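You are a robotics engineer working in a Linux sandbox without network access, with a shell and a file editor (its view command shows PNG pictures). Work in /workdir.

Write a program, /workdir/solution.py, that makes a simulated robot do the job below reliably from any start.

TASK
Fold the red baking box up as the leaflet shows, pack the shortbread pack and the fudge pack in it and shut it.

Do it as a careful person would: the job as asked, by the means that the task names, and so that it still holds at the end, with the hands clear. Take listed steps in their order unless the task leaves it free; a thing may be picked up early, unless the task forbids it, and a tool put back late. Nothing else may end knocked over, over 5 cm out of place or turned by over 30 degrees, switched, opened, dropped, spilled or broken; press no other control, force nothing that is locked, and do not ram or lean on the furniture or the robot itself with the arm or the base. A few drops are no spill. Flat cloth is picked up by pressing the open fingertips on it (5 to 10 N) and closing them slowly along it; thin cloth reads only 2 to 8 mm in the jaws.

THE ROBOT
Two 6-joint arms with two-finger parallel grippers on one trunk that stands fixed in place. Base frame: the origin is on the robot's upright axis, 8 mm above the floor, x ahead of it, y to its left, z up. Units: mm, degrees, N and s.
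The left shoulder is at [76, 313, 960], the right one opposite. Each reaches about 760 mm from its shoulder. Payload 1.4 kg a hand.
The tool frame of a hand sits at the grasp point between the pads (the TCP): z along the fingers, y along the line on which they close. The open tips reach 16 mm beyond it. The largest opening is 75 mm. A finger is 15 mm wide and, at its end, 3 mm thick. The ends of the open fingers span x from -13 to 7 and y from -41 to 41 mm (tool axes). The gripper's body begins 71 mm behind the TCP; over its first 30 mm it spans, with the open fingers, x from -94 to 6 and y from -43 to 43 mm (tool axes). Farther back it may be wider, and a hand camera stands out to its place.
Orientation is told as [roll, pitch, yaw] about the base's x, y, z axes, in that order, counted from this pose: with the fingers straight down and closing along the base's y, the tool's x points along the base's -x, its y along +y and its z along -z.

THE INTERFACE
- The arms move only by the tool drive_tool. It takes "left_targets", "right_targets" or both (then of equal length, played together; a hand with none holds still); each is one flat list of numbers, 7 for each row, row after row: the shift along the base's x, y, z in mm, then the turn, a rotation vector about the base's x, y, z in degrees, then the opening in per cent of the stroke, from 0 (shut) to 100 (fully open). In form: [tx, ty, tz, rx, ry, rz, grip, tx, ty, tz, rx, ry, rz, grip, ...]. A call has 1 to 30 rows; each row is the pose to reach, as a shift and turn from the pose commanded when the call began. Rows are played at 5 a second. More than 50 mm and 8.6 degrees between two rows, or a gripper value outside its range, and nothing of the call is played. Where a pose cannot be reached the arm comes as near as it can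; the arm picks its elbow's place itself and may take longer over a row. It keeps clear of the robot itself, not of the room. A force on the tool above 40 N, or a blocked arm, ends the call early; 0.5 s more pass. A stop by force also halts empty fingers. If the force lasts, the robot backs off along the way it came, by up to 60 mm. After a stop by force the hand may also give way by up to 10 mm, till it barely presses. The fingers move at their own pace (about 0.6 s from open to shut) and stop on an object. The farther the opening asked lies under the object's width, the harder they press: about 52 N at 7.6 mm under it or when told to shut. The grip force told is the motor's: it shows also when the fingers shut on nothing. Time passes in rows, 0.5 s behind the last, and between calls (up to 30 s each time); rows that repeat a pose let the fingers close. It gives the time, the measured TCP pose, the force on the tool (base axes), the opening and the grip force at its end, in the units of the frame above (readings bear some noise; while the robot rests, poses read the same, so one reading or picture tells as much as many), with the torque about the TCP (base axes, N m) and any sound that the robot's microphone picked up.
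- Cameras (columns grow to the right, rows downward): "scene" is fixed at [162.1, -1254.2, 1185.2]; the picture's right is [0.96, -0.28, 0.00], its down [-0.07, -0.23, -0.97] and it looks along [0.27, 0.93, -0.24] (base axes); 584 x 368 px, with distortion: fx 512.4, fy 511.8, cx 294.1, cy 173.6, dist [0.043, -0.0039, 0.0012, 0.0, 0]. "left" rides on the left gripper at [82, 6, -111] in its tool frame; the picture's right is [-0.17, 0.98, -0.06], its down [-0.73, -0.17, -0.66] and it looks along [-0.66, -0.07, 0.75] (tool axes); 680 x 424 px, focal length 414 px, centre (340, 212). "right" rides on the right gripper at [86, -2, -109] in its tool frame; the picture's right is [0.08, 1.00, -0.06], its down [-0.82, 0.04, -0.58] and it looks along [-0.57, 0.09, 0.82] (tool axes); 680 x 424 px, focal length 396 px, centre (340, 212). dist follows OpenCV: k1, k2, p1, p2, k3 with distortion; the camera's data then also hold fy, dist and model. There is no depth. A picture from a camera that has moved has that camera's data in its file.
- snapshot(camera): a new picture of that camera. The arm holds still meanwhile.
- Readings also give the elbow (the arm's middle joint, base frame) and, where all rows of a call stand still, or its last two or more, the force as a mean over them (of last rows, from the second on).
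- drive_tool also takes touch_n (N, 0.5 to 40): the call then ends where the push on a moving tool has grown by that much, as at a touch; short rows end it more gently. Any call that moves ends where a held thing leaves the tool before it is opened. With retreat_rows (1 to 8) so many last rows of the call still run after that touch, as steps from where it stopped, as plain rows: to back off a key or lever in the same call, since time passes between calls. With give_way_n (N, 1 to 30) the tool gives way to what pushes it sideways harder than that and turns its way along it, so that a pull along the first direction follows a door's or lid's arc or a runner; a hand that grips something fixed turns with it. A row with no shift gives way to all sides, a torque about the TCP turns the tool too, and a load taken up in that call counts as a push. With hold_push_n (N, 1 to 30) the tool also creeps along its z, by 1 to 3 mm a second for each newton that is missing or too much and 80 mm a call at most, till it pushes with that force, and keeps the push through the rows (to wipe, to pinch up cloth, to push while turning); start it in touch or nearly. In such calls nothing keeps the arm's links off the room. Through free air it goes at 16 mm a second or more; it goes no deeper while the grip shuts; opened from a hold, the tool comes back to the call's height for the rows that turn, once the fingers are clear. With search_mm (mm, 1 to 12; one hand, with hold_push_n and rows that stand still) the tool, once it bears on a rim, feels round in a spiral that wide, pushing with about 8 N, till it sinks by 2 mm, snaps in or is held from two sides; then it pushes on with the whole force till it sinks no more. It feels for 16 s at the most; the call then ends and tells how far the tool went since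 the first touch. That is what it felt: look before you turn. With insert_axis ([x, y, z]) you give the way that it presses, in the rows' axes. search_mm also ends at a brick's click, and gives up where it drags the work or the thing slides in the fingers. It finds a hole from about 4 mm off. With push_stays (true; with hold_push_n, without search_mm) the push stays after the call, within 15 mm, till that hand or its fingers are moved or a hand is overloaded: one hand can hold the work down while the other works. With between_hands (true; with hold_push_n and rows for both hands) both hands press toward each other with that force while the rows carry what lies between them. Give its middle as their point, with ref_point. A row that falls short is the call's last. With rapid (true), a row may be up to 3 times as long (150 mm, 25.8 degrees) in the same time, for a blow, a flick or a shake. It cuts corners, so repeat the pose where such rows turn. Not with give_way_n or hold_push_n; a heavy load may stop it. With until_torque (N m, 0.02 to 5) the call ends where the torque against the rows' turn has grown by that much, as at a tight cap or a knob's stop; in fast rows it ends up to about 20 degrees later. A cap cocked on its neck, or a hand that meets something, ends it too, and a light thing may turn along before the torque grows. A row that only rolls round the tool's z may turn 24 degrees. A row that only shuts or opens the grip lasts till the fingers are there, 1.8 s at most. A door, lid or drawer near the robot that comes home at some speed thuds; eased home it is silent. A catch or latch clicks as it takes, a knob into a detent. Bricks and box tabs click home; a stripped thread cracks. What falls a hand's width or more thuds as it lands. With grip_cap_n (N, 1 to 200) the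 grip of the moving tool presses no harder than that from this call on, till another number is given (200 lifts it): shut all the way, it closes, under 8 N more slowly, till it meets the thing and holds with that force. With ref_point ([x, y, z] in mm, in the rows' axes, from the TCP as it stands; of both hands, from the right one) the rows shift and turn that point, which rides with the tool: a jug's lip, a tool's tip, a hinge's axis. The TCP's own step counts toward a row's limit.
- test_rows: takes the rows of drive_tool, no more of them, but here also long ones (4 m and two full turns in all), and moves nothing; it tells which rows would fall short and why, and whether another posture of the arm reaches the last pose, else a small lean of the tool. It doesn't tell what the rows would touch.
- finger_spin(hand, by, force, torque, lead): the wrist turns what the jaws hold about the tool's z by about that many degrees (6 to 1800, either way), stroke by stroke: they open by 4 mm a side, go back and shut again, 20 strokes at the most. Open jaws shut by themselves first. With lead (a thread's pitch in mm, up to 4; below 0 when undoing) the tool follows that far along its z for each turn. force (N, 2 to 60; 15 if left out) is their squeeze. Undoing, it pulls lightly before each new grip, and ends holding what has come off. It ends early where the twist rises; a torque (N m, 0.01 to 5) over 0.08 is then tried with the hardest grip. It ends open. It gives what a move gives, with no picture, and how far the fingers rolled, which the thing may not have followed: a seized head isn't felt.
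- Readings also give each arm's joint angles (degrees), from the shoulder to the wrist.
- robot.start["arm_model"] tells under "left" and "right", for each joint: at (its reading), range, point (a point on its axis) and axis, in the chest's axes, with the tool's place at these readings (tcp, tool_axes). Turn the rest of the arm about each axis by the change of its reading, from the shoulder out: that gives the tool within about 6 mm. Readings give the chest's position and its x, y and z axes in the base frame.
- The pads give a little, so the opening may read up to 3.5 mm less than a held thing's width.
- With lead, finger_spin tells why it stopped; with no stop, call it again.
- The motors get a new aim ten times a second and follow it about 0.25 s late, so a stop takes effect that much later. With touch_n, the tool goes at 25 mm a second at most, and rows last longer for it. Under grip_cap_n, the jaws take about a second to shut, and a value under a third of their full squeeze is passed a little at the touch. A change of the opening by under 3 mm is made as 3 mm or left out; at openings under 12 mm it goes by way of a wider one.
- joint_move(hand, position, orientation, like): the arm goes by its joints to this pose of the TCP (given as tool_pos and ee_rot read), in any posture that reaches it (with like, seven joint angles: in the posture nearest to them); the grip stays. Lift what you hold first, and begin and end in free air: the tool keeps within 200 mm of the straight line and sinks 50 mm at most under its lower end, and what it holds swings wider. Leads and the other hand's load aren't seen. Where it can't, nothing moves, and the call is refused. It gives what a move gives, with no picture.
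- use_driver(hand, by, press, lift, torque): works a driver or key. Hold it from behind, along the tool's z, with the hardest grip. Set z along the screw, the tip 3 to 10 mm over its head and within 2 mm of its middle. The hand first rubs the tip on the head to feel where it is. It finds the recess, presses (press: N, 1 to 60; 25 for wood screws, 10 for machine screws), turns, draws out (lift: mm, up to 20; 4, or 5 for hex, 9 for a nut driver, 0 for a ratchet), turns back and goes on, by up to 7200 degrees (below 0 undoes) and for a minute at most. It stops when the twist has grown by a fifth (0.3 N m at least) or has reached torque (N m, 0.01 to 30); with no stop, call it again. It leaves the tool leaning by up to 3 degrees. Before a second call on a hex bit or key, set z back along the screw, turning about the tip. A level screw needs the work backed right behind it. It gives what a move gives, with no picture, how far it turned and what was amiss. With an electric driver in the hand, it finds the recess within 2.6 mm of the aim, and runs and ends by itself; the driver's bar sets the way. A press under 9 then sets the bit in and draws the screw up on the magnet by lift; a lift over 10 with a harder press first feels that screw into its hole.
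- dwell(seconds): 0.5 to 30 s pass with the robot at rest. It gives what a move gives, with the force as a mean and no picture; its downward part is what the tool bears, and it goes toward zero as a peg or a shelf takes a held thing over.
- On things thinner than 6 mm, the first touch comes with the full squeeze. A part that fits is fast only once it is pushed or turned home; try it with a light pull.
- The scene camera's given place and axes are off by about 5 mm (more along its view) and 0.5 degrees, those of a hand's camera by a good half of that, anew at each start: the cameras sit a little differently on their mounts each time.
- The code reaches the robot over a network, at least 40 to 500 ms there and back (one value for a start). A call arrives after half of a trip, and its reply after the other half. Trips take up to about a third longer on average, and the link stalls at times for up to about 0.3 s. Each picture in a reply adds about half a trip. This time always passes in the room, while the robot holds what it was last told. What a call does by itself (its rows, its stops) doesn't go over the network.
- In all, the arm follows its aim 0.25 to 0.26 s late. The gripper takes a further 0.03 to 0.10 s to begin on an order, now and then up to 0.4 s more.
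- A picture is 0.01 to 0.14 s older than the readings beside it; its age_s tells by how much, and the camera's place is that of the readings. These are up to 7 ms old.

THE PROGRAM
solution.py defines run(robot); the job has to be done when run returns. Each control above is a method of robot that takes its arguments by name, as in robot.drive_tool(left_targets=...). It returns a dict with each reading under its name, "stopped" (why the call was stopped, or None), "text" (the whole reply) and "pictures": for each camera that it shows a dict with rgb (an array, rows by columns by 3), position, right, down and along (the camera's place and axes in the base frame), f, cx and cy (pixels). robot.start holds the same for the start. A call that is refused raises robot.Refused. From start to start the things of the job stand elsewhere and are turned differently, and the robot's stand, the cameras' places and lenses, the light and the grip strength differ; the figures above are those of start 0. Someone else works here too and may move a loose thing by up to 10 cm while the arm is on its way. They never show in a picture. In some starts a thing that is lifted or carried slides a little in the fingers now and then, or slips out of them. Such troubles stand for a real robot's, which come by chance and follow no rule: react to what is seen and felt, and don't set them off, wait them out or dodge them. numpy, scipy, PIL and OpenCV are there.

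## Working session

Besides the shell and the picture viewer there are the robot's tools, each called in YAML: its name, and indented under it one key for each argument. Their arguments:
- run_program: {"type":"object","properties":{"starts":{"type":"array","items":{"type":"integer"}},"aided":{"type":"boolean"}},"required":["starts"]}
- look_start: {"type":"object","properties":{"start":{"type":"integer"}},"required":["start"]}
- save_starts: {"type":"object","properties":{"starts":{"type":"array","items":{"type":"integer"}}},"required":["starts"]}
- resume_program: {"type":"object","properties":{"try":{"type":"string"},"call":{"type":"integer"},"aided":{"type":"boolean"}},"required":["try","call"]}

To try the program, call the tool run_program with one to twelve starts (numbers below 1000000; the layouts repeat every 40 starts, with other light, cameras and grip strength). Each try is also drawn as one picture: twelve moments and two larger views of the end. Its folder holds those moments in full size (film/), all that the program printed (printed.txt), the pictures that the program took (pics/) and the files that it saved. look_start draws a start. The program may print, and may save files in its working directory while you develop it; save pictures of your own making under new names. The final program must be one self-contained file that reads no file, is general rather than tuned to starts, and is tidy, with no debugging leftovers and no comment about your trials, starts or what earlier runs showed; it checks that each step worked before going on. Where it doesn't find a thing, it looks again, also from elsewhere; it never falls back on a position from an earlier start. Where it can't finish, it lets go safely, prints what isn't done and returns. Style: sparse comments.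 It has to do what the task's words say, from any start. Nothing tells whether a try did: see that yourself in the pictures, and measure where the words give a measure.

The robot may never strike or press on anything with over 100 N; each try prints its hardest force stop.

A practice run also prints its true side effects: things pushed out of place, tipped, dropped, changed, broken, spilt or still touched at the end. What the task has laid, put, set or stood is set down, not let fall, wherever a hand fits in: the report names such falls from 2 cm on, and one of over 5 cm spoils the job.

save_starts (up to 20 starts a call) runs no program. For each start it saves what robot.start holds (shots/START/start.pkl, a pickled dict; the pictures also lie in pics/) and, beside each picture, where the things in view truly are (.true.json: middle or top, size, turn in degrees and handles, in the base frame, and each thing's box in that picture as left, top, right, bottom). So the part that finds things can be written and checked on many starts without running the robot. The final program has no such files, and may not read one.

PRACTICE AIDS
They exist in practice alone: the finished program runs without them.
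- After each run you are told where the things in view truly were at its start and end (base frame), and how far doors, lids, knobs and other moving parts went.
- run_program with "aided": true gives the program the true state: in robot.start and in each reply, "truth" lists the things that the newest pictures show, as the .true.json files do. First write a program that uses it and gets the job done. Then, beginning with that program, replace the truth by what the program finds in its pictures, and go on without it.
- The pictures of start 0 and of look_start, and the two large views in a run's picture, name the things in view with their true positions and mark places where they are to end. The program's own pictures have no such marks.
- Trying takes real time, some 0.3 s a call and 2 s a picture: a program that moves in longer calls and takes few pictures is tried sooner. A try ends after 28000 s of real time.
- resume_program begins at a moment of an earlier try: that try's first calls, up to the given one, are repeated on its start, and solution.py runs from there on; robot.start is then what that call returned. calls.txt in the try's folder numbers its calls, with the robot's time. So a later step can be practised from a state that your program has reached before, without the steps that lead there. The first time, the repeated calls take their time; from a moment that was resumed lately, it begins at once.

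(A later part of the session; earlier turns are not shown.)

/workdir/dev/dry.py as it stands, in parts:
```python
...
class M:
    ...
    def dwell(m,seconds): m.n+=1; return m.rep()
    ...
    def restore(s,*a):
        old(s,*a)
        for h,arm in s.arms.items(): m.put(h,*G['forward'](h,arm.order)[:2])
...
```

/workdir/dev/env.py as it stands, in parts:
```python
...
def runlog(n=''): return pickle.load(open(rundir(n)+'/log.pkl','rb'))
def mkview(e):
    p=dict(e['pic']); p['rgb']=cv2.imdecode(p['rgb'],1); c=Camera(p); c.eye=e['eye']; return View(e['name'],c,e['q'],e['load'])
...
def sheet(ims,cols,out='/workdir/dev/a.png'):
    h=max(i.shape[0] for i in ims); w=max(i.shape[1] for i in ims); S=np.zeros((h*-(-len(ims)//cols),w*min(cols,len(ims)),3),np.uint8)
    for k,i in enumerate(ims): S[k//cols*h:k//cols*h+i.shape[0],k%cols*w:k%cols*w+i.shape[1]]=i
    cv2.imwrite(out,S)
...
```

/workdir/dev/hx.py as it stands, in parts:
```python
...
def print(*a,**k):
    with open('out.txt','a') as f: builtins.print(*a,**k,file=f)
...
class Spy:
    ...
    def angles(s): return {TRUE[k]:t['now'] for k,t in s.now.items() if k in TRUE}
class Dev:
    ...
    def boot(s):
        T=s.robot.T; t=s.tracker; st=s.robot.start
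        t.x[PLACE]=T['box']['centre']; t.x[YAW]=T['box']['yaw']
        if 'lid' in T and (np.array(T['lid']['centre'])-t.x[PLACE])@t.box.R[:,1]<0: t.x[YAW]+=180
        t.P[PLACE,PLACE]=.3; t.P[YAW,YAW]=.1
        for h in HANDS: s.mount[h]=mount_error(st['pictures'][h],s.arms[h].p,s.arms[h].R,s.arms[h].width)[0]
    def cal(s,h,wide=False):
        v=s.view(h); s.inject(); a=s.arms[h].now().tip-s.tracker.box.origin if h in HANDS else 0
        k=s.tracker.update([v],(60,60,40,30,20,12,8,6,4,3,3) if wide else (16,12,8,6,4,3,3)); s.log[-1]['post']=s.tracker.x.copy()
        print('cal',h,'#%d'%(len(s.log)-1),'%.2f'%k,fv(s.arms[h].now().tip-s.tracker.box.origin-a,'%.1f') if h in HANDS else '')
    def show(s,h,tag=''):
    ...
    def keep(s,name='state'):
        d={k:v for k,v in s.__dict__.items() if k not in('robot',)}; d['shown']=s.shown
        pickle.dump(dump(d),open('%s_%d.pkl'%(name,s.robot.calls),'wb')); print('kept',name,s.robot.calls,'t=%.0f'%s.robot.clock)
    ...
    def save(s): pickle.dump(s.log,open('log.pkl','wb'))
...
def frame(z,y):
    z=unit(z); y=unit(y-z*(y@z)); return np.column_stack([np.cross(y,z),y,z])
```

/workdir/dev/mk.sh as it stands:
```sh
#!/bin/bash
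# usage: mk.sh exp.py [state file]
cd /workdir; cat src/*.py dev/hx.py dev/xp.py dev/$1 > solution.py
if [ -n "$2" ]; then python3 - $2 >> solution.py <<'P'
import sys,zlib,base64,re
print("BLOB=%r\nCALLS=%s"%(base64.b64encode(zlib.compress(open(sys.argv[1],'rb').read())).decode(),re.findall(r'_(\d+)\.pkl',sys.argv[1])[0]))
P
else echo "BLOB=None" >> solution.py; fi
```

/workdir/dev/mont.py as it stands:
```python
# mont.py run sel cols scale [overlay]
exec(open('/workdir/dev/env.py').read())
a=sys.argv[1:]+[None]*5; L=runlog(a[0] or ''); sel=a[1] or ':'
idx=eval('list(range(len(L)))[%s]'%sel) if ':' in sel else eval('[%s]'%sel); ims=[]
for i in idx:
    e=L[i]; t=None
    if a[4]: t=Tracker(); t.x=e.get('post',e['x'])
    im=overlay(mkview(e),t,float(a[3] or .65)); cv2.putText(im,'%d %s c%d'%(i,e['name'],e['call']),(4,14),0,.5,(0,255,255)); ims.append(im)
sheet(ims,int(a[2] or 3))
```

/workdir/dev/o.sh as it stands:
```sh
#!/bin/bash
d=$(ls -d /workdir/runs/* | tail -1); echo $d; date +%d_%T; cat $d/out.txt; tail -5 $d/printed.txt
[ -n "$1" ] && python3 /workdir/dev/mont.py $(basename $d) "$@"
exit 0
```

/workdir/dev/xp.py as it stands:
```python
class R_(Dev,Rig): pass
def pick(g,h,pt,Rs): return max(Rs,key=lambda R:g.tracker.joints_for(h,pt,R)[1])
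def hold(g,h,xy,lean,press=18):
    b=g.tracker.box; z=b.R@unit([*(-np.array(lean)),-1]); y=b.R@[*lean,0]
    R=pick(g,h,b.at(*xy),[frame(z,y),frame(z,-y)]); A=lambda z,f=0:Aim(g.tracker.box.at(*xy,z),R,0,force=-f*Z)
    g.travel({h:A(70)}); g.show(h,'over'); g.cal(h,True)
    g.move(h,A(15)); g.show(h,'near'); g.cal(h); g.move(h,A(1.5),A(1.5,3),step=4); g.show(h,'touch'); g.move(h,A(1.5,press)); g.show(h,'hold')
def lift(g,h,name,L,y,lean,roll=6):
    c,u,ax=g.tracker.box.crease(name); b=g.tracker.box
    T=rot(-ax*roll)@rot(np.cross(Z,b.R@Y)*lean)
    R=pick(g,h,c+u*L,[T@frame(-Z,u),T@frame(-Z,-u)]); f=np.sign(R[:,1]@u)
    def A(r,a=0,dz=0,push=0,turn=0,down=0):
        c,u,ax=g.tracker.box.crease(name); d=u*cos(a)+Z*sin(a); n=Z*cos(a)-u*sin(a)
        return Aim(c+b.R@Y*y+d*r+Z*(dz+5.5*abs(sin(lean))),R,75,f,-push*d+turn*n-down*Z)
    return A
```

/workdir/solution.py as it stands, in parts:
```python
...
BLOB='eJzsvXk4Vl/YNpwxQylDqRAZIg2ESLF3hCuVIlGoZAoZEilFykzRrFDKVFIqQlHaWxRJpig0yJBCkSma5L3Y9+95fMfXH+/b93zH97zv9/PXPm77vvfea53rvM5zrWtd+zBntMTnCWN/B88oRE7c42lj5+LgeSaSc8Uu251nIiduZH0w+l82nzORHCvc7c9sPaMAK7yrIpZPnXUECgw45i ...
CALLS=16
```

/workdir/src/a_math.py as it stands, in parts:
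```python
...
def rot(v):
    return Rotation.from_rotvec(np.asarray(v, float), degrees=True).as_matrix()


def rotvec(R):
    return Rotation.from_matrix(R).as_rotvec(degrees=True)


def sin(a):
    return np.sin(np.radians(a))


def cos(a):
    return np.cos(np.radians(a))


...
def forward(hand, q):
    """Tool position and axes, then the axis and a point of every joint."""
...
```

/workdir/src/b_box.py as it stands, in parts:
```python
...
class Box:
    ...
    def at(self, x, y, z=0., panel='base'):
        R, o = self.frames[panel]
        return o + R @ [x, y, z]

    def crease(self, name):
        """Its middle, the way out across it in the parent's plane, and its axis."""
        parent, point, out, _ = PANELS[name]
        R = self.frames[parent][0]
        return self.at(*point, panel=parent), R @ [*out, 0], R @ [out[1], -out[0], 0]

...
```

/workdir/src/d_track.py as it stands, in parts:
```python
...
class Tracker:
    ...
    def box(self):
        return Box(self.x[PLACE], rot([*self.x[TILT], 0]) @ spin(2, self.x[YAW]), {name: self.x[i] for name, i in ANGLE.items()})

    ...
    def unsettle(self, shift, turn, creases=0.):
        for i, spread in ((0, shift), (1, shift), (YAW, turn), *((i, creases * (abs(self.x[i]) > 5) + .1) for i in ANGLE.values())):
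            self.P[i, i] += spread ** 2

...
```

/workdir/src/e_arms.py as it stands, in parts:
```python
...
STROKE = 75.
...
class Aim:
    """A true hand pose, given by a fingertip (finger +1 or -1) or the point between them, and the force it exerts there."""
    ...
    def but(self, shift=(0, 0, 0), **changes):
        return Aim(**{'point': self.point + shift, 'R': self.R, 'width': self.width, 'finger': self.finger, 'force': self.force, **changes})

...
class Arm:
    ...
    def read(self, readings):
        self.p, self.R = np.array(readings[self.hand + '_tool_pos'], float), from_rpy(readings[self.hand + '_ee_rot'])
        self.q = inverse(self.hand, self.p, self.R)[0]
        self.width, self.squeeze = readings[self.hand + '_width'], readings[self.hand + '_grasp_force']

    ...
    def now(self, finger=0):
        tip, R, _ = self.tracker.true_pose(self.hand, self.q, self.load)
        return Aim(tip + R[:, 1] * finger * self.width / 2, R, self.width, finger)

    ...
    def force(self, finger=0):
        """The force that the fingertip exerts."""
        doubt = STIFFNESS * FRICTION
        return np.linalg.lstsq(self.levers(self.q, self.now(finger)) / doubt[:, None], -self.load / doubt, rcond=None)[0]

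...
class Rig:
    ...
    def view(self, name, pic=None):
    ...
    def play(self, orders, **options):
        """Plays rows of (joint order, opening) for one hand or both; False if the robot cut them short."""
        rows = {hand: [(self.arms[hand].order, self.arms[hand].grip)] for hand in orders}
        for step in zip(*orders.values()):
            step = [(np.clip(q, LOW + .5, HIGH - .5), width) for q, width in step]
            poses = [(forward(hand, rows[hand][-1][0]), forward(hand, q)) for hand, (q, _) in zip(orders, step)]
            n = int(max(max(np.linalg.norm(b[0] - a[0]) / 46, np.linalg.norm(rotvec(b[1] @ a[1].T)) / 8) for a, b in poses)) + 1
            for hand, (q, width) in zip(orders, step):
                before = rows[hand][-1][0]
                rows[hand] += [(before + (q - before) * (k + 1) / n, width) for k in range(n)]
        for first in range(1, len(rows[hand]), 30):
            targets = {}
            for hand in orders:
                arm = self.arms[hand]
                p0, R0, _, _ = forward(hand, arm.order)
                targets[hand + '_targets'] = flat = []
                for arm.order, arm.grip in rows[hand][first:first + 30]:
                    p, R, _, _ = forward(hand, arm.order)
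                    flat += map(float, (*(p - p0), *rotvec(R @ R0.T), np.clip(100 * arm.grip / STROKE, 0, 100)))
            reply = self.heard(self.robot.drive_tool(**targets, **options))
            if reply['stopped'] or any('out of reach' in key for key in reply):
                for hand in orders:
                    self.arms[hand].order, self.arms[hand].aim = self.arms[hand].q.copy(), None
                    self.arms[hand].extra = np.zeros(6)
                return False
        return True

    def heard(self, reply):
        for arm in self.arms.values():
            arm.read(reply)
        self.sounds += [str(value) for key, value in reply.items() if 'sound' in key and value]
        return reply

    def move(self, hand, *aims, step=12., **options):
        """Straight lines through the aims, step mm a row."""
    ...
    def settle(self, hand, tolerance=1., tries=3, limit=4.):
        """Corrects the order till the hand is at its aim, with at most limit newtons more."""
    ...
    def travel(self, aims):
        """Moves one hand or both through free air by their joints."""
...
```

resume_program:
  try: "025_start11"
  call: 16
  aided: true

```text
start 11: the program ran to its end; ended at 58 s after 38 calls; force stops 1, the hardest at 40 N; side effects: baking box is still touched; picture: runs/026_start11/film.png
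truly, at the start (base frame, mm): red baking box middle [349.0, -44.0, 743.0], turned 1.0 degrees; shortbread pack middle [352.0, -476.0, 751.0], turned 47.0 degrees; red baking box inside top [349.0, -42.0, 744.0], turned 1.0 degrees; fudge pack middle [570.0, 185.0, 751.0], turned 167.0 degrees; red baking box inner wall middle [352.0, -214.0, 743.0], turned to 0.0 degrees (shut 90.0, open 0.0); red baking box wall top middle [351.0, -187.0, 743.0], turned to -0.0 degrees (shut 90.0, open 0.0); red baking box front wall middle [351.0, -160.0, 743.0], turned to -0.0 degrees (shut 90.0, open 0.0); red baking box left front ear middle [241.0, -163.0, 743.0], turned to -0.0 degrees (shut 90.0, open 0.0); red baking box lid flap middle [343.0, 288.0, 743.0], turned to 0.0 degrees (shut 90.0, open 0.0); red baking box right front ear middle [462.0, -160.0, 743.0], turned to -0.0 degrees (shut 90.0, open 0.0); red baking box left side middle [238.0, -46.0, 743.0], turned to 0.0 degrees (shut 90.0, open 0.0); red baking box left lid wing middle [244.0, 184.0, 743.0], turned to 0.0 degrees (shut 90.0, open 0.0); red baking box lid middle [345.0, 182.0, 743.0], turned to 0.0 degrees (shut 90.0, open 0.0); red baking box right side middle [460.0, -42.0, 743.0], turned to 0.0 degrees (shut 90.0, open 0.0); red baking box right lid wing middle [446.0, 187.0, 743.0], turned to 0.0 degrees (shut 90.0, open 0.0); leaflet middle [650.0, -171.0, 874.0], turned -89.0 degrees
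truly, at the end (base frame, mm): red baking box middle [321.0, -46.0, 743.0], turned -13.0 degrees; shortbread pack middle [352.0, -476.0, 751.0], turned 47.0 degrees; red baking box inside top [321.0, -44.0, 744.0], turned -13.0 degrees; fudge pack middle [571.0, 184.0, 751.0], turned 167.0 degrees; red baking box back wall middle [347.0, 67.0, 743.0], turned to -0.0 degrees (shut 90.0, open 0.0); red baking box right side middle [429.0, -71.0, 743.0], turned to -0.0 degrees (shut 90.0, open 0.0); red baking box left back ear middle [240.0, 92.0, 743.0], turned to 0.1 degrees (shut 90.0, open 0.0); red baking box left side middle [213.0, -20.0, 743.0], turned to 0.1 degrees (shut 90.0, open 0.0); red baking box right front ear middle [401.0, -186.0, 743.0], turned to 0.1 degrees (shut 90.0, open 0.0); red baking box right back ear middle [455.0, 41.0, 743.0], turned to 1.0 degrees (shut 90.0, open 0.0); red baking box lid middle [373.0, 174.0, 743.0], turned to -0.0 degrees (shut 90.0, open 0.0); red baking box front wall middle [294.0, -159.0, 743.0], turned to 0.2 degrees (shut 90.0, open 0.0); red baking box left lid wing middle [276.0, 201.0, 743.0], turned to 0.0 degrees (shut 90.0, open 0.0); leaflet middle [650.0, -171.0, 874.0], turned -89.0 degrees; red baking box wall top middle [288.0, -185.0, 743.0], turned to 0.0 degrees (shut 90.0, open 0.0); red baking box right lid wing middle [472.0, 154.0, 743.0], turned to 0.0 degrees (shut 90.0, open 0.0)
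truly, parts that move: red baking box inner wall turns from 90 (shut) to 0 (open) degrees: 0 at the start, 0 to 0 on the way, -0 at the end; red baking box wall top turns from 90 (shut) to 0 (open) degrees: -0 at the start, -0 to -0 on the way, 0 at the end; red baking box front wall turns from 90 (shut) to 0 (open) degrees: -0 at the start, -0 to 0.2 on the way, 0.2 at the end; red baking box left front ear turns from 90 (shut) to 0 (open) degrees: -0 at the start, -0 to 0.1 on the way, 0.1 at the end; red baking box lid flap turns from 90 (shut) to 0 (open) degrees: 0 at the start, 0 to 0 on the way, 0 at the end; red baking box right front ear turns from 90 (shut) to 0 (open) degrees: -0 at the start, -0 to 0.1 on the way, 0.1 at the end; red baking box left side turns from 90 (shut) to 0 (open) degrees: 0 at the start, 0 to 0.1 on the way, 0.1 at the end; red baking box left lid wing turns from 90 (shut) to 0 (open) degrees: 0 at the start, 0 to 0 on the way, 0 at the end
```

```bash
/workdir/dev/o.sh; cut -c1-90 /workdir/runs/025_start11/calls.txt | sed -n 14,18p
```

```text
/workdir/runs/026_start11
04_13:27:00
--- -8 4 6
cal right #0 0.99 (-0.1 -0.3 -0.3)
19 push r at (134 -47 2) e (0 -2 2) r (0 0 -0) F (-6.0 -0.0 -2.8) w75/0 
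20 a5 r at (135 -47 5) e (1 -2 1) r (-0 0 -0) F (-5.7 0.1 -0.3) w75/0  RS=3.8
22 a9 r at (133 -48 5) e (-0 -3 -2) r (-0 0 -0) F (-6.3 0.1 1.9) w75/0  dB(-1 -1 0 0 0)
24 a9 r at (133 -48 6) e (-0 -3 -1) r (-0 0 -0) F (-6.0 0.2 1.1) w75/0  RS=5.1 dB(-1 -1 0 -1 0)
26 a9 r at (133 -48 5) e (-1 -3 -1) r (-0 0 -0) F (-6.1 0.2 1.4) w75/0  dB(-1 -1 0 -1 0)
28 a12 r at (132 -49 6) e (-1 -4 -3) r (-0 0 -0) F (-6.5 0.2 2.4) w75/0  dB(-1 -1 0 -1 0)
30 a14 r at (132 -49 8) e (-1 -4 -3) r (-0 1 -0) F (-6.3 0.3 1.7) w75/0  RS=6.9 dB(-2 -1 0 -1 0)
32 a16 r at (132 -49 8) e (-1 -4 -4) r (-0 0 -0) F (-6.7 0.2 2.6) w75/0  RS=7.4 dB(-2 -1 0 -1 0)
34 off r at (137 -46 28) e (-3 -1 -4) r (0 1 0) F (0.5 -0.1 0.8) w75/0  RS=0.3 dB(-2 -1 0 -1 0)
--- -8 4 6
cal right #8 0.99 (0.0 2.3 0.3)
37 push r at (133 -44 2) e (-2 1 3) r (0 0 -0) F (-5.6 -0.4 -3.4) w75/0  dB(-2 1 0 0 0)
38 fast r at (72 -59 9) e (-56 -14 -16) r (-4 12 -1) F (-0.6 0.7 0.6) w75/0  dB(-2 1 0 0 0)
40 off r at (139 -48 32) e (-2 -3 1) r (-0 1 0) F (0.5 0.2 -0.4) w75/0  dB(-2 1 0 0 0)
--- -8 4 11
cal right #10 0.98 (1.1 -0.3 0.0)
43 push r at (131 -49 2) e (-3 -4 3) r (-0 1 -1) F (-10.6 0.1 -3.8) w75/0  dB(-4 1 0 -1 0)
44 a5 r at (110 -56 2) e (-25 -11 -1) r (-3 5 -0) F (-8.0 0.7 -2.6) w75/0  dB(-20 -0 0 -9 0)
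46 a9 r at (104 -60 2) e (-30 -15 -5) r (-3 6 -1) F (-8.0 1.2 -0.4) w75/1  dB(-24 -1 0 -11 0)
48 off r at (138 -48 30) e (-3 -3 -2) r (-1 1 0) F (0.5 0.3 -0.8) w75/0  dB(-24 -1 0 -11 0)
--- -8 4 11
cal right #13 0.09 (-0.4 -0.3 -0.1)
51 push r at (108 -44 2) e (-26 1 3) r (-0 5 -1) F (-7.9 -1.0 -6.3) w75/0  dB(-24 -0 0 -11 0)
  ! 52 {'stopped': 'stopped in row 4 (left hand): the force on the tool passed its limit at 40 N (the readings are from after the stop); the commanded pose is now the measured one', 'stopped in row 4 (left hand)': 'the force on the tool passed its limit at 40 N (the 
52 fast r at (14 -64 17) e  r  F (0.1 0.2 -0.4) w75/0  RBE=1.0 dB(-27 -0 0 -13 0)
54 off r at (153 -41 32) e (13 4 1) r (1 -3 0) F (-1.7 -0.4 1.1) w75/0  dB(-27 -0 0 -13 0)
kept state 54 t=58
14 17.9 s drive_tool
15 19.1 s drive_tool
16 19.2 s snapshot
17 20.4 s drive_tool
18 21.6 s drive_tool
```

```bash
cd /workdir/dev; cat > t.py <<'E'
exec(open('env.py').read())
L=runlog('026'); ims=[]
for i in (0,1,4,7):
    v=mkview(L[i]); ims.append(cv2.resize(np.ascontiguousarray(v.cam.pic['rgb'][165:235,230:285,::-1]),None,fx=6,fy=6,interpolation=cv2.INTER_CUBIC))
sheet(ims,4)
E
python3 t.py
```

```text
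(no output)
```

View /workdir/dev/a.png

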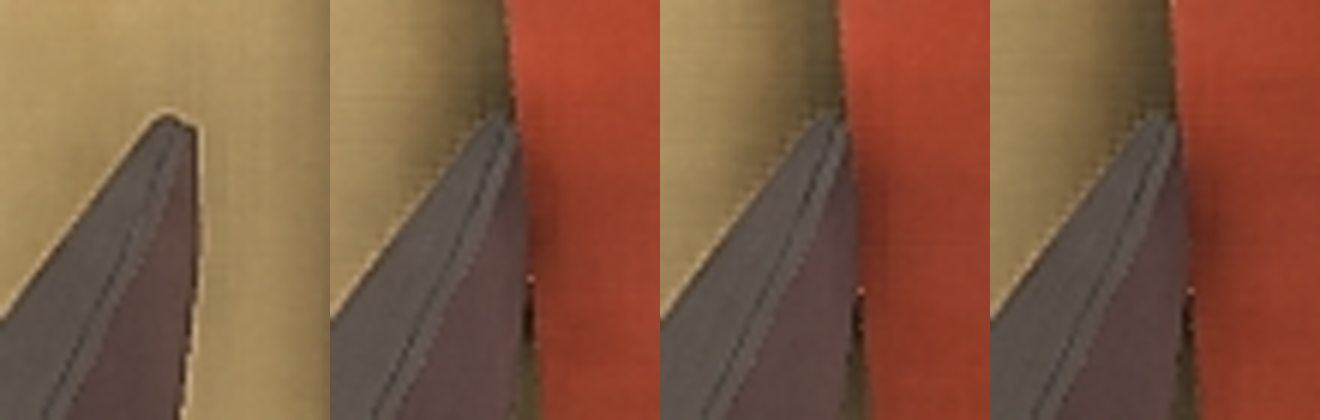

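```bash
cd /workdir/dev; cat > x1.py <<'E'
def run(robot):
    g=R_(Spy(robot)); g.restore(BLOB,CALLS)
    try:
        h='right'; L=47.7
        g.move('left',g.arms['left'].aim.but(force=-26*Z)); g.show('left','hold'); print(g.robot.last['left_contact_force'])
        for lean,roll,follow,push in((-8,4,0,2.5),(-8,4,0,4.5),(-8,4,0,7),(-8,20,0,7),(-8,4,.5,7)):
            print('---',lean,roll,follow,push); A=lift(g,h,'right side',L,-45,lean,roll)
            g.move(h,A(L+8,dz=12),step=6); g.tracker.unsettle(2,1); g.cal(h)
            g.move(h,A(L+3,dz=-1.5),A(L+3,dz=-1.5,down=2),A(L,dz=-1.5,down=2,push=push),step=4); g.show(h,'push')
            P=lambda a:lift(g,h,'right side',L,-45,lean,roll-follow*max(0,a-6))(L,a,dz=-1.5,push=push,turn=min(2.2,a/5))
            out=[]
            for a in range(6,50,2):
                g.move(h,P(a),step=3); n=g.arms[h].now(g.arms[h].aim.finger); F=g.arms[h].force(n.finger); t=g.robot.angles().get('right side',-1); p=n.point-g.tracker.box.origin
                out.append('%.1f:z%.1f,F%.1f/%.1f'%(t,p[2]-L*sin(t),-F[0],F[2]))
                if np.linalg.norm((n.point-g.arms[h].aim.point)[:2])>12: break
            print(*out)
            g.move(h,A(L+14,40),step=12); g.show(h,'off')
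            if g.shown['right side']>8: break
        g.keep()
    finally: g.save()
E
./mk.sh x1.py /workdir/runs/025_start11/state_16.pkl
```

```text
(no output)
```

resume_program:
  try: "025_start11"
  call: 16
  aided: true

```text
start 11: the program crashed; ended at 52 s after 33 calls; force stops 0; side effects: baking box is still touched; picture: runs/027_start11/film.png
truly, at the start (base frame, mm): red baking box middle [349.0, -44.0, 743.0], turned 1.0 degrees; shortbread pack middle [352.0, -476.0, 751.0], turned 47.0 degrees; red baking box inside top [349.0, -42.0, 744.0], turned 1.0 degrees; fudge pack middle [570.0, 185.0, 751.0], turned 167.0 degrees; red baking box inner wall middle [352.0, -214.0, 743.0], turned to 0.0 degrees (shut 90.0, open 0.0); red baking box wall top middle [351.0, -187.0, 743.0], turned to -0.0 degrees (shut 90.0, open 0.0); red baking box front wall middle [351.0, -160.0, 743.0], turned to -0.0 degrees (shut 90.0, open 0.0); red baking box left front ear middle [241.0, -163.0, 743.0], turned to -0.0 degrees (shut 90.0, open 0.0); red baking box lid flap middle [343.0, 288.0, 743.0], turned to 0.0 degrees (shut 90.0, open 0.0); red baking box right front ear middle [462.0, -160.0, 743.0], turned to -0.0 degrees (shut 90.0, open 0.0); red baking box left side middle [238.0, -46.0, 743.0], turned to 0.0 degrees (shut 90.0, open 0.0); red baking box left lid wing middle [244.0, 184.0, 743.0], turned to 0.0 degrees (shut 90.0, open 0.0); red baking box lid middle [345.0, 182.0, 743.0], turned to 0.0 degrees (shut 90.0, open 0.0); red baking box right side middle [460.0, -42.0, 743.0], turned to 0.0 degrees (shut 90.0, open 0.0); red baking box right lid wing middle [446.0, 187.0, 743.0], turned to 0.0 degrees (shut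 90.0, open 0.0); leaflet middle [650.0, -171.0, 874.0], turned -89.0 degrees
truly, at the end (base frame, mm): red baking box middle [347.0, -45.0, 743.0], turned 0.0 degrees; shortbread pack middle [352.0, -476.0, 751.0], turned 47.0 degrees; red baking box inside top [347.0, -43.0, 744.0], turned 0.0 degrees; fudge pack middle [570.0, 185.0, 751.0], turned 167.0 degrees; red baking box back wall middle [347.0, 71.0, 743.0], turned to 0.0 degrees (shut 90.0, open 0.0); red baking box right side middle [458.0, -44.0, 743.0], turned to 0.0 degrees (shut 90.0, open 0.0); red baking box right front ear middle [458.0, -162.0, 743.0], turned to 0.0 degrees (shut 90.0, open 0.0); red baking box left back ear middle [237.0, 71.0, 743.0], turned to 0.0 degrees (shut 90.0, open 0.0); red baking box left side middle [237.0, -45.0, 743.0], turned to 0.0 degrees (shut 90.0, open 0.0); red baking box front wall middle [347.0, -160.0, 743.0], turned to 0.0 degrees (shut 90.0, open 0.0); red baking box right back ear middle [458.0, 71.0, 743.0], turned to 0.0 degrees (shut 90.0, open 0.0); red baking box wall top middle [347.0, -188.0, 743.0], turned to -0.0 degrees (shut 90.0, open 0.0); red baking box lid middle [347.0, 182.0, 743.0], turned to -0.0 degrees (shut 90.0, open 0.0); red baking box inner wall middle [347.0, -215.0, 743.0], turned to -0.0 degrees (shut 90.0, open 0.0); red baking box left lid wing middle [246.0, 185.0, 743.0], turned to 0.0 degrees (shut 90.0, open 0.0); red baking box left front ear middle [237.0, -162.0, 743.0], turned to 0.0 degrees (shut 90.0, open 0.0)
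truly, parts that move: red baking box inner wall turns from 90 (shut) to 0 (open) degrees: 0 at the start, 0 to 0 on the way, -0 at the end; red baking box wall top turns from 90 (shut) to 0 (open) degrees: -0 at the start, -0 to -0 on the way, -0 at the end; red baking box front wall turns from 90 (shut) to 0 (open) degrees: -0 at the start, -0 to -0 on the way, 0 at the end; red baking box left front ear turns from 90 (shut) to 0 (open) degrees: -0 at the start, -0 to -0 on the way, 0 at the end; red baking box lid flap turns from 90 (shut) to 0 (open) degrees: 0 at the start, 0 to 0 on the way, 0 at the end; red baking box right front ear turns from 90 (shut) to 0 (open) degrees: -0 at the start, -0 to -0 on the way, 0 at the end; red baking box left side turns from 90 (shut) to 0 (open) degrees: 0 at the start, 0 to 0 on the way, 0 at the end; red baking box left lid wing turns from 90 (shut) to 0 (open) degrees: 0 at the start, 0 to 0 on the way, 0 at the end
Traceback (most recent call last):
  File "solution.py", line 713, in run
    g.move(h,A(L+8,dz=12),step=6); g.tracker.unsettle(2,1); g.cal(h)
    ~~~~~~^^^^^^^^^^^^^^^^^^^^^^^
  File "solution.py", line 592, in move
    return self.play({hand: arm.orders(path[1:])}, **options)
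           ~~~~~~~~~^^^^^^^^^^^^^^^^^^^^^^^^^^^^^^^^^^^^^^^^^
  File "solution.py", line 569, in play
    reply = self.heard(self.robot.drive_tool(**targets, **options))
                       ~~~~~~~~~~~~~~~~~~~~~^^^^^^^^^^^^^^^^^^^^^^
  File "solution.py", line 637, in f
    def f(**a): s.calls+=1; return s.note(getattr(s.r,k)(**a))
                                          ~~~~~~~~~~~~~~^^^^^
Refused: row 19 steps farther than a row can; nothing moved
```

```bash
/workdir/dev/o.sh
```

```text
/workdir/runs/027_start11
04_13:28:50
17 hold l at (-26 56 0) e (-6 1 -1) r (-0 2 -0) F (-0.0 0.1 -28.3) w0/40 
[0.3, 1.4, 28.7]
--- -8 4 0 2.5
cal right #0 0.98 (0.5 -0.6 -0.1)
20 push r at (137 -47 1) e (3 -2 2) r (-0 -0 -0) F (-2.4 0.1 -2.6) w75/0 
1.1:z1.4,F2.6/1.9 1.2:z1.7,F2.9/2.3 1.0:z4.4,F2.0/2.3 1.0:z7.3,F0.6/0.2
25 off r at (134 -48 39) e (0 -3 -1) r (-0 0 -0) F (0.1 0.1 0.3) w75/0  RS=1.0
--- -8 4 0 4.5
cal right #1 0.98 (-2.3 1.3 0.1)
28 push r at (132 -45 1) e (-2 -0 2) r (-0 0 -0) F (-4.0 -0.1 -3.4) w75/1  dB(-2 1 0 0 0)
2.0:z0.9,F4.5/0.9 2.7:z0.6,F4.7/1.8 4.7:z0.2,F5.2/3.0 0.5:z6.5,F2.1/-1.1
33 off r at (132 -48 39) e (-1 -3 -2) r (-1 1 -0) F (0.4 0.2 -0.5) w75/0  RS=0.5 dB(-2 1 0 0 0)
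--- -8 4 0 7
cal right #2 0.98 (0.1 -0.1 0.0)
36 push r at (133 -46 2) e (-1 -1 2) r (-0 1 -0) F (-6.3 -0.0 -3.4) w75/0  dB(-2 1 0 0 0)
0.5:z1.5,F6.9/0.5 1.8:z1.1,F7.4/2.0 3.8:z1.6,F7.3/1.5 5.6:z1.2,F7.6/2.3 6.7:z1.6,F7.6/1.9 6.7:z1.7,F7.7/1.9 7.1:z1.6,F7.7/1.8 8.4:z1.5,F8.0/2.5 10.0:z1.8,F7.7/1.6 10.0:z1.9,F8.1/2.7 0.0:z10.6,F4.7/-0.1
48 off r at (132 -48 39) e (-2 -3 -1) r (-1 1 -0) F (0.6 0.3 -0.9) w75/0  RS=0.0 dB(-4 -0 0 -1 0)
--- -8 20 0 7
           ~~~~~~~~~~~~^^
Refused: row 19 steps farther than a row can; nothing moved
```

```bash
cd /workdir/dev; python3 - <<'E'
s=open('../src/e_arms.py').read()
a=s.index("        for first in range(1, len(rows[hand]), 30):"); b=s.index("            reply = self.heard(")
s=s[:a]+'''        done, count = 1, len(rows[hand])
        while done < count:
            begin = {hand: forward(hand, self.arms[hand].order) for hand in orders}
            targets, turned, first = {hand + '_targets': [] for hand in orders}, 0, done
            while done < min(count, first + 30) and turned < 80:
                for hand, (p0, R0, _, _) in begin.items():
                    arm = self.arms[hand]
                    arm.order, arm.grip = rows[hand][done]
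                    p, R, _, _ = forward(hand, arm.order)
                    turn = rotvec(R @ R0.T)
                    turned = max(turned, np.linalg.norm(turn))
                    targets[hand + '_targets'] += map(float, (*(p - p0), *turn, np.clip(100 * arm.grip / STROKE, 0, 100)))
                done += 1
'''+s[b:]
s=s.replace("a[1].T)) / 8)","a[1].T)) / 7.6)")
open('../src/e_arms.py','w').write(s)
E
cat > x1.py <<'E'
def run(robot):
    g=R_(Spy(robot)); g.restore(BLOB,CALLS)
    try:
        h='right'; L=47.7
        g.move('left',g.arms['left'].aim.but(force=-26*Z)); g.show('left','hold')
        R0=frame(-Z,-X); print(R0[:,0],g.arms[h].aim.R[:,0],g.arms[h].aim.finger)
        Rx=frame(-Z,Y)
        for name,Rf,w,f,off,push in(('roll20',lambda a:rot([0,20,0])@R0,75,-1,(0,0,0),5),('follow',lambda a:rot([0,3.5-max(0,a-6)*.6,0])@R0,75,-1,(0,0,0),5),('back',lambda a:rot([0,20,0])@R0,0,0,(0,0,0),5),('x10',lambda a:rot([0,5,0])@Rx,0,0,(5.5,0,0),5),('x-15',lambda a:rot([0,-15,0])@Rx,0,0,(5.5,0,1.4),5)):
            print('---',name,push)
            def A(r,a=0,dz=0,push=0,turn=0,down=0):
                b=g.tracker.box; c,u,ax=b.crease('right side'); d=u*cos(a)+Z*sin(a); n=Z*cos(a)-u*sin(a)
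                return Aim(c+b.R@Y*-70+d*r+Z*dz+off,b.R@Rf(a),w,f,-push*d+turn*n-down*Z)
            if name=='x10':
                g.move('left',g.arms['left'].aim.but(force=0*Z),g.arms['left'].aim.but(30*Z,force=0*Z)); hold(g,'left',(20,80),(0,.8),22)
            g.move(h,A(L+10,dz=12),step=7); g.tracker.unsettle(2,1); g.cal(h)
            g.move(h,A(L+5,dz=-1.5),A(L+5,dz=-1.5,down=2),A(L,dz=-1.5,down=2,push=push),step=4); g.show(h,'push')
            out=[]
            for a in range(6,50,2):
                if not g.move(h,A(L,a,dz=-1.5,push=push,turn=min(2.2,a/5)),step=3): break
                n=g.arms[h].now(g.arms[h].aim.finger); F=g.arms[h].force(n.finger); t=g.robot.angles().get('right side',-1); p=n.point-g.tracker.box.origin
                out.append('%.1f:z%.1f,F%.1f/%.1f'%(t,p[2]-L*sin(t),-F[0],F[2]))
                if np.linalg.norm((n.point-g.arms[h].aim.point)[:2])>12: break
            print(*out)
            g.move(h,A(L+14,40),step=12); g.show(h,'off')
            if g.shown['right side']>8: break
        g.keep()
    finally: g.save()
E
./mk.sh x1.py /workdir/runs/025_start11/state_16.pkl; python3 dry.py 11 v | grep -v "^0\|^-1" | head -30
```

```text
17 hold l at (-62 146 -78) e (-42 91 -79) r (23 3 0) F (0.1 0.2 1.9) w0/0 
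[ 0. -1.  0.] [-0.  -0.9 -0.4] -1.0
--- roll20 5
 limit 2 right [ 26.  86.  16.  88.  82. -62.] 0.1
 limit 3 right [ 26.  87.  16.  88.  82. -61.] 0.1
19 push r at (159 -38 -40) e (25 32 -39) r (7 -7 -1) F (-0.1 -0.5 -0.4) w75/0 
 limit 4 right [ 27.  87.  16.  88.  79. -61.] 0.1
 limit 5 right [ 27.  84.  16.  88.  81. -61.] 0.1
21 off r at (194 -47 21) e (60 23 -18) r (7 -15 0) F (0.1 0.1 -2.0) w75/0 Traceback (most recent call last):
  File "/workdir/dev/dry.py", line 35, in <module>
    G['run'](m); print('calls',m.n,'rows',m.rows)
    ~~~~~~~~^^^
  File "/workdir/solution.py", line 734, in run
    if g.shown['right side']>8: break
       ~~~~~~~^^^^^^^^^^^^^^
KeyError: 'right side'
```

```bash
cd /workdir/dev; cat > x1.py <<'E'
def run(robot):
    g=R_(Spy(robot)); g.boot()
    try:
        h='left'; L=39.7
        hold(g,'right',(0,170),(0,-.8),26)
        Ry=frame(-Z,Y); Rx=frame(-Z,X); T=lambda a:rot([-a,0,0])
        g.travel({h:Aim(g.tracker.box.at(0,360,80),T(20)@Ry,75,1)}); g.cal(h,True); g.keep()
        for name,Rf,w,f,off,push in(('roll4',lambda a:T(4)@Ry,75,1,(0,0,0),4),('roll20',lambda a:T(20)@Ry,75,1,(0,0,0),4),('roll35',lambda a:T(35)@Ry,75,1,(0,0,1),4),('follow',lambda a:T(3.5-max(0,a-6)*.5)@Ry,75,1,(0,0,0),4),('back',lambda a:T(20)@Ry,0,0,(0,2.7,1),4),('x5',lambda a:T(5)@Rx,0,0,(0,5.5,.5),4),('x-15',lambda a:T(-15)@Rx,0,0,(0,5.5,1.4),4)):
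            print('---',name,push,Rf(0)[:,0])
            def A(r,a=0,dz=0,push=0,turn=0,down=0):
                b=g.tracker.box; c,u,ax=b.crease('flap'); d=u*cos(a)+Z*sin(a); n=Z*cos(a)-u*sin(a)
                return Aim(c+d*r+Z*dz+off,b.R@Rf(a),w,f,-push*d+turn*n-down*Z)
            g.move(h,A(L+10,dz=16),step=7); g.tracker.unsettle(2,1); g.cal(h)
            g.move(h,A(L+5,dz=-1.5),A(L+5,dz=-1.5,down=2.5),A(L,dz=-1.5,down=2.5,push=push),step=4); g.show(h,'push')
            out=[]
            for a in range(2,50,2):
                if not g.move(h,A(L,a,dz=-1.5,push=push,turn=min(2.,a/6)),step=3): break
                n=g.arms[h].now(g.arms[h].aim.finger); F=g.arms[h].force(n.finger); t=g.robot.angles().get('flap',-1); p=n.point-g.tracker.box.origin
                out.append('%.1f:z%.1f,F%.1f/%.1f'%(t,p[2]-L*sin(t),-F[1],F[2]))
                if np.linalg.norm((n.point-g.arms[h].aim.point)[:2])>10: break
            print(*out)
            g.move(h,A(L+14,40),step=12); g.show(h,'off')
            if g.shown.get('flap',0)>8: break
        g.keep()
    finally: g.save()
E
./mk.sh x1.py; python3 dry.py 11 
```

```text
calls 34 rows 168
```

run_program:
  starts: [11]
  aided: true

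```text
start 11: the program ran to its end; ended at 78 s after 67 calls; force stops 0; side effects: baking box lid is still touched; picture: runs/028_start11/film.png
truly, at the start (base frame, mm): red baking box middle [349.0, -44.0, 743.0], turned 1.0 degrees; shortbread pack middle [352.0, -476.0, 751.0], turned 47.0 degrees; red baking box inside top [349.0, -42.0, 744.0], turned 1.0 degrees; fudge pack middle [570.0, 185.0, 751.0], turned 167.0 degrees; red baking box inner wall middle [352.0, -214.0, 743.0], turned to 0.0 degrees (shut 90.0, open 0.0); red baking box wall top middle [351.0, -187.0, 743.0], turned to -0.0 degrees (shut 90.0, open 0.0); red baking box front wall middle [351.0, -160.0, 743.0], turned to -0.0 degrees (shut 90.0, open 0.0); red baking box left front ear middle [241.0, -163.0, 743.0], turned to -0.0 degrees (shut 90.0, open 0.0); red baking box lid flap middle [343.0, 288.0, 743.0], turned to 0.0 degrees (shut 90.0, open 0.0); red baking box right front ear middle [462.0, -160.0, 743.0], turned to -0.0 degrees (shut 90.0, open 0.0); red baking box left side middle [238.0, -46.0, 743.0], turned to 0.0 degrees (shut 90.0, open 0.0); red baking box left lid wing middle [244.0, 184.0, 743.0], turned to 0.0 degrees (shut 90.0, open 0.0); red baking box lid middle [345.0, 182.0, 743.0], turned to 0.0 degrees (shut 90.0, open 0.0); red baking box right side middle [460.0, -42.0, 743.0], turned to 0.0 degrees (shut 90.0, open 0.0); red baking box right lid wing middle [446.0, 187.0, 743.0], turned to 0.0 degrees (shut 90.0, open 0.0); leaflet middle [650.0, -171.0, 874.0], turned -89.0 degrees
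truly, at the end (base frame, mm): red baking box middle [349.0, -44.0, 743.0], turned 1.0 degrees; shortbread pack middle [352.0, -476.0, 751.0], turned 47.0 degrees; red baking box inside top [349.0, -42.0, 745.0], turned 1.0 degrees; fudge pack middle [570.0, 185.0, 751.0], turned 167.0 degrees; red baking box back wall middle [347.0, 72.0, 743.0], turned to -0.0 degrees (shut 90.0, open 0.0); red baking box lid flap middle [343.0, 288.0, 743.0], turned to 0.0 degrees (shut 90.0, open 0.0); red baking box lid middle [345.0, 182.0, 743.0], turned to 0.0 degrees (shut 90.0, open 0.0); red baking box left back ear middle [237.0, 69.0, 743.0], turned to -0.0 degrees (shut 90.0, open 0.0); red baking box left lid wing middle [244.0, 184.0, 743.0], turned to 0.1 degrees (shut 90.0, open 0.0); red baking box right back ear middle [458.0, 73.0, 743.0], turned to -0.0 degrees (shut 90.0, open 0.0); red baking box right lid wing middle [446.0, 187.0, 743.0], turned to 0.1 degrees (shut 90.0, open 0.0); red baking box left side middle [238.0, -46.0, 743.0], turned to -0.0 degrees (shut 90.0, open 0.0); red baking box right side middle [460.0, -42.0, 743.0], turned to -0.0 degrees (shut 90.0, open 0.0); red baking box front wall middle [351.0, -160.0, 743.0], turned to 0.0 degrees (shut 90.0, open 0.0); red baking box left front ear middle [241.0, -163.0, 743.0], turned to 0.0 degrees (shut 90.0, open 0.0); red baking box right front ear middle [462.0, -160.0, 743.0], turned to 0.0 degrees (shut 90.0, open 0.0)
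truly, parts that move: red baking box inner wall turns from 90 (shut) to 0 (open) degrees: 0 at the start, 0 to 0 on the way, 0 at the end; red baking box wall top turns from 90 (shut) to 0 (open) degrees: -0 at the start, -0 to -0 on the way, -0 at the end; red baking box front wall turns from 90 (shut) to 0 (open) degrees: -0 at the start, -0 to -0 on the way, 0 at the end; red baking box left front ear turns from 90 (shut) to 0 (open) degrees: -0 at the start, -0 to -0 on the way, 0 at the end; red baking box lid flap turns from 90 (shut) to 0 (open) degrees: 0 at the start, 0 to 13 on the way, 0 at the end; red baking box right front ear turns from 90 (shut) to 0 (open) degrees: -0 at the start, -0 to -0 on the way, 0 at the end; red baking box left side turns from 90 (shut) to 0 (open) degrees: 0 at the start, 0 to 0 on the way, -0 at the end; red baking box left lid wing turns from 90 (shut) to 0 (open) degrees: 0 at the start, 0 to 0.1 on the way, 0.1 at the end
```

```bash
/workdir/dev/o.sh
```

```text
/workdir/runs/028_start11
04_13:31:58
1 over r at (-1 169 69) e (-1 -1 -1) r (-0 0 -0) F (0.1 0.0 0.4) w0/40 
cal right #0 0.98 (-2.6 6.3 2.5)
3 near r at (-4 171 13) e (-4 1 -2) r (-0 0 0) F (0.2 -1.1 1.0) w0/40 
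cal right #1 0.84 (-1.2 0.2 -0.3)
5 touch r at (-1 170 3) e (-1 0 1) r (-0 0 0) F (0.4 0.2 -2.6) w0/40 
6 hold r at (-6 169 -0) e (-6 -1 -2) r (0 1 1) F (0.1 -0.4 -27.6) w0/40 
cal left #2 0.96 (1.8 0.8 -1.8)
kept state 8 t=11
--- roll4 4 [-1.  0.  0.]
cal left #3 0.95 (-0.7 0.2 0.4)
11 push l at (-2 353 -1) e (-2 0 1) r (0 1 0) F (0.2 -4.0 -3.5) w75/0 
0.0:z-0.7,F4.1/0.3 1.8:z-0.9,F4.2/0.7 3.8:z-0.6,F4.2/1.0 5.5:z-0.7,F4.3/1.3 6.6:z-0.6,F4.5/1.9 0.2:z6.7,F1.1/-0.3
18 off l at (1 354 34) e (1 0 -0) r (-0 -0 0) F (-0.0 -0.0 0.7) w75/0 
--- roll20 4 [-1.  0.  0.]
cal left #4 0.97 (-0.3 -2.2 -0.1)
21 push l at (-2 351 -0) e (-2 -1 2) r (-1 0 0) F (-0.1 -3.7 -3.7) w75/0  dB(-1 -2 0 -0 0)
0.1:z-0.7,F3.7/0.2 1.7:z-0.2,F3.9/-0.1 2.9:z-0.3,F3.9/1.6 1.2:z5.0,F1.5/1.2
26 off l at (1 353 35) e (1 -0 0) r (-0 -0 0) F (-0.1 0.1 -0.9) w75/0  flap=1.2 dB(-1 -2 0 -0 0)
--- roll35 4 [-1.  0.  0.]
cal left #5 0.96 (-0.5 -0.2 -0.2)
29 push l at (-2 350 0) e (-2 -2 0) r (-1 0 -0) F (0.0 -3.8 -2.8) w75/0  dB(-1 -2 0 -0 0)
1.1:z-0.7,F3.7/0.6 1.0:z6.4,F1.9/-0.0
32 off l at (1 354 35) e (1 1 -0) r (-0 -0 0) F (-0.4 -0.4 -1.4) w75/0  dB(-1 -2 0 -0 0)
--- follow 4 [-1.  0.  0.]
cal left #6 0.96 (1.2 1.7 0.3)
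35 push l at (-2 352 -1) e (-2 -0 1) r (-0 1 0) F (0.3 -3.8 -3.5) w75/0 
1.0:z-1.5,F3.9/0.0 1.2:z-1.5,F4.0/1.2 3.8:z-1.5,F4.2/1.3 6.1:z-1.4,F4.2/0.8 7.4:z-1.6,F4.2/2.0 8.7:z-1.5,F4.4/2.4 11.4:z-1.3,F4.5/1.6 13.0:z-1.4,F4.5/3.2 0.0:z10.7,F0.8/-1.6
45 off l at (2 353 35) e (2 -1 1) r (-0 -0 -0) F (-0.1 0.2 -0.1) w75/0  flap=0.0
--- back 4 [-1.  0.  0.]
cal left #7 0.99 (-0.5 -1.0 0.1)
48 push l at (-1 352 -0) e (-1 -2 1) r (-1 0 0) F (-0.1 -3.6 -2.9) w0/40  dB(-1 -1 0 -0 0)
0.1:z2.8,F3.3/-1.3 0.1:z5.3,F1.0/0.3
51 off l at (0 356 35) e (0 0 -0) r (-0 -0 -0) F (-0.3 -0.1 -1.0) w0/40  dB(-1 -1 0 -0 0)
--- x5 4 [ 0.   1.  -0.1]
cal left #8 0.97 (-0.3 0.2 0.4)
55 push l at (-2 360 -1) e (-2 3 1) r (0 1 0) F (0.4 -4.4 -1.6) w0/40  dB(-1 -1 0 0 0)
0.2:z1.0,F4.2/-0.8 -0.0:z2.3,F2.3/-1.2 -0.0:z2.8,F2.0/0.3
59 off l at (1 358 36) e (1 -1 1) r (-0 -0 -0) F (0.1 0.4 -1.8) w0/40  dB(-1 -1 0 0 0)
--- x-15 4 [0.  1.  0.3]
cal left #9 0.98 (-0.9 0.3 -0.1)
62 push l at (-1 361 1) e (-1 3 2) r (1 0 0) F (0.3 -4.3 -3.5) w0/40  dB(-2 -1 0 -0 0)
-0.0:z1.7,F4.4/-0.4 0.0:z2.3,F4.3/0.2 -0.0:z3.4,F4.1/0.1 -0.0:z4.2,F0.4/-2.1
67 off l at (0 359 36) e (0 -0 0) r (-0 -0 -0) F (-0.2 -0.1 0.4) w0/40  dB(-2 -1 0 -0 0)
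kept state 67 t=78
```

```bash
cd /workdir/dev; cat > x1.py <<'E'
def run(robot):
    g=R_(Spy(robot)); g.restore(BLOB,CALLS)
    try:
        h='left'; L=39.7
        Ry=frame(-Z,Y); T=lambda a:rot([-a,0,0])
        def A(r,a=0,dz=0,roll=5,push=0,turn=0,down=0,w=40):
            b=g.tracker.box; c,u,ax=b.crease('flap'); d=u*cos(a)+Z*sin(a); n=Z*cos(a)-u*sin(a)
            return Aim(c+d*r-1.5*n+Z*dz,b.R@T(roll)@Ry,w,1,-push*d+turn*n-down*Z)
        g.move(h,A(L+10,dz=16),step=7); g.cal(h)
        g.move(h,A(L+4),A(L+4,down=2.5),A(L,down=2.5,push=5),step=4); g.show(h,'push')
        for a in(8,16,24,32):
            g.move(h,*[A(L,k,roll=5-k,push=5,turn=min(2.,k/6)) for k in(a-4,a)],step=3); g.show(h,'a%d'%a)
        g.move(h,A(L+8,25),step=6); g.show(h,'off'); g.keep()
        s=g.shown['flap']
        if s<6: return
        d=L*sin(s)-1.5
        g.move(h,A(L+6,s,dz=-d,w=75),A(L,s,dz=-d,push=4,w=75),step=4); g.show(h,'bite')
        P=lambda k:A(L,k,dz=-np.interp(k,[60,90],[d,12]),roll=3,push=np.interp(k,[30,65],[4,0]),turn=min(2.,(k-s)/6),w=75) if k<87 else A(L-12,k,roll=3,turn=2.8,w=75)
        for a in(30,45,60,75,90):
            g.move(h,*[P(k) for k in(a-10,a-5,a)],step=4); g.show(h,'a%d'%a)
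        for top in(90,105,120,135,150,165):
            g.move(h,*[P(k) for k in range(max(90,top-45),top+1,5)],step=4); g.show(h,'top%d'%top); g.settle(h); g.show(h,'settled'); g.view(h)
            g.move(h,*[A(L-12,k,roll=3,w=75) for k in range(top-15,89,-15)],A(L-12,90,roll=3,w=75).but(28*Y),step=8); g.show(h,'back'); g.view(h)
        g.robot.dwell(seconds=20); g.show(h,'dwell'); g.view('scene'); g.view('right')
        g.keep()
    finally: g.save()
E
./mk.sh x1.py /workdir/runs/028_start11/state_8.pkl
```

```text
(no output)
```

resume_program:
  try: "028_start11"
  call: 8
  aided: true

```text
start 11: the program ran to its end; ended at 24 s after 8 calls; force stops 0; side effects: baking box lid is still touched; picture: runs/029_start11/film.png
truly, at the start (base frame, mm): red baking box middle [349.0, -44.0, 743.0], turned 1.0 degrees; shortbread pack middle [352.0, -476.0, 751.0], turned 47.0 degrees; red baking box inside top [349.0, -42.0, 744.0], turned 1.0 degrees; fudge pack middle [570.0, 185.0, 751.0], turned 167.0 degrees; red baking box inner wall middle [352.0, -214.0, 743.0], turned to 0.0 degrees (shut 90.0, open 0.0); red baking box wall top middle [351.0, -187.0, 743.0], turned to -0.0 degrees (shut 90.0, open 0.0); red baking box front wall middle [351.0, -160.0, 743.0], turned to -0.0 degrees (shut 90.0, open 0.0); red baking box left front ear middle [241.0, -163.0, 743.0], turned to -0.0 degrees (shut 90.0, open 0.0); red baking box lid flap middle [343.0, 288.0, 743.0], turned to 0.0 degrees (shut 90.0, open 0.0); red baking box right front ear middle [462.0, -160.0, 743.0], turned to -0.0 degrees (shut 90.0, open 0.0); red baking box left side middle [238.0, -46.0, 743.0], turned to 0.0 degrees (shut 90.0, open 0.0);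 red baking box left lid wing middle [244.0, 184.0, 743.0], turned to 0.0 degrees (shut 90.0, open 0.0); red baking box lid middle [345.0, 182.0, 743.0], turned to 0.0 degrees (shut 90.0, open 0.0); red baking box right side middle [460.0, -42.0, 743.0], turned to 0.0 degrees (shut 90.0, open 0.0); red baking box right lid wing middle [446.0, 187.0, 743.0], turned to 0.0 degrees (shut 90.0, open 0.0); leaflet middle [650.0, -171.0, 874.0], turned -89.0 degrees
truly, at the end (base frame, mm): red baking box middle [349.0, -44.0, 743.0], turned 1.0 degrees; shortbread pack middle [352.0, -476.0, 751.0], turned 47.0 degrees; red baking box inside top [349.0, -42.0, 745.0], turned 1.0 degrees; fudge pack middle [570.0, 185.0, 751.0], turned 167.0 degrees; red baking box lid flap middle [343.0, 288.0, 743.0], turned to 0.0 degrees (shut 90.0, open 0.0); red baking box back wall middle [347.0, 72.0, 743.0], turned to -0.0 degrees (shut 90.0, open 0.0); red baking box lid middle [345.0, 182.0, 743.0], turned to 0.0 degrees (shut 90.0, open 0.0); red baking box left back ear middle [237.0, 69.0, 743.0], turned to -0.0 degrees (shut 90.0, open 0.0); red baking box left lid wing middle [244.0, 184.0, 743.0], turned to 0.1 degrees (shut 90.0, open 0.0); red baking box right back ear middle [458.0, 73.0, 743.0], turned to -0.0 degrees (shut 90.0, open 0.0); red baking box right lid wing middle [446.0, 187.0, 743.0], turned to 0.1 degrees (shut 90.0, open 0.0); red baking box left side middle [238.0, -46.0, 743.0], turned to -0.0 degrees (shut 90.0, open 0.0); red baking box right side middle [460.0, -42.0, 743.0], turned to -0.0 degrees (shut 90.0, open 0.0); red baking box front wall middle [351.0, -160.0, 743.0], turned to 0.0 degrees (shut 90.0, open 0.0); red baking box left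 front ear middle [241.0, -163.0, 743.0], turned to 0.0 degrees (shut 90.0, open 0.0); red baking box right front ear middle [462.0, -160.0, 743.0], turned to 0.0 degrees (shut 90.0, open 0.0)
truly, parts that move: red baking box inner wall turns from 90 (shut) to 0 (open) degrees: 0 at the start, 0 to 0 on the way, 0 at the end; red baking box wall top turns from 90 (shut) to 0 (open) degrees: -0 at the start, -0 to -0 on the way, -0 at the end; red baking box front wall turns from 90 (shut) to 0 (open) degrees: -0 at the start, -0 to -0 on the way, 0 at the end; red baking box left front ear turns from 90 (shut) to 0 (open) degrees: -0 at the start, -0 to -0 on the way, 0 at the end; red baking box lid flap turns from 90 (shut) to 0 (open) degrees: 0 at the start, 0 to 6.3 on the way, 0 at the end; red baking box right front ear turns from 90 (shut) to 0 (open) degrees: -0 at the start, -0 to -0 on the way, 0 at the end; red baking box left side turns from 90 (shut) to 0 (open) degrees: 0 at the start, 0 to 0 on the way, -0 at the end; red baking box left lid wing turns from 90 (shut) to 0 (open) degrees: 0 at the start, 0 to 0.1 on the way, 0.1 at the end
```

```bash
/workdir/dev/o.sh
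```

```text
/workdir/runs/029_start11
04_13:33:22
cal left #0 0.95 (-0.3 -0.5 0.6)
11 push l at (-3 352 -1) e (-3 0 1) r (-0 0 1) F (0.2 -5.0 -2.8) w40/3 
12 a8 l at (-3 352 4) e (-3 -0 0) r (-0 1 0) F (0.3 -5.0 0.6) w40/2  flap=6.3
13 a16 l at (1 330 8) e (1 -21 -1) r (-4 0 0) F (0.1 -0.8 -2.3) w40/0  flap=-0.0
14 a24 l at (1 326 12) e (1 -24 -3) r (-5 -0 0) F (0.5 -0.1 -2.1) w39/0 
15 a32 l at (1 323 17) e (1 -24 -3) r (-5 -0 0) F (0.8 0.6 -3.6) w39/0 
16 off l at (-3 357 18) e (-3 1 -1) r (0 1 0) F (0.3 -0.3 0.2) w40/0 
kept state 16 t=24
```

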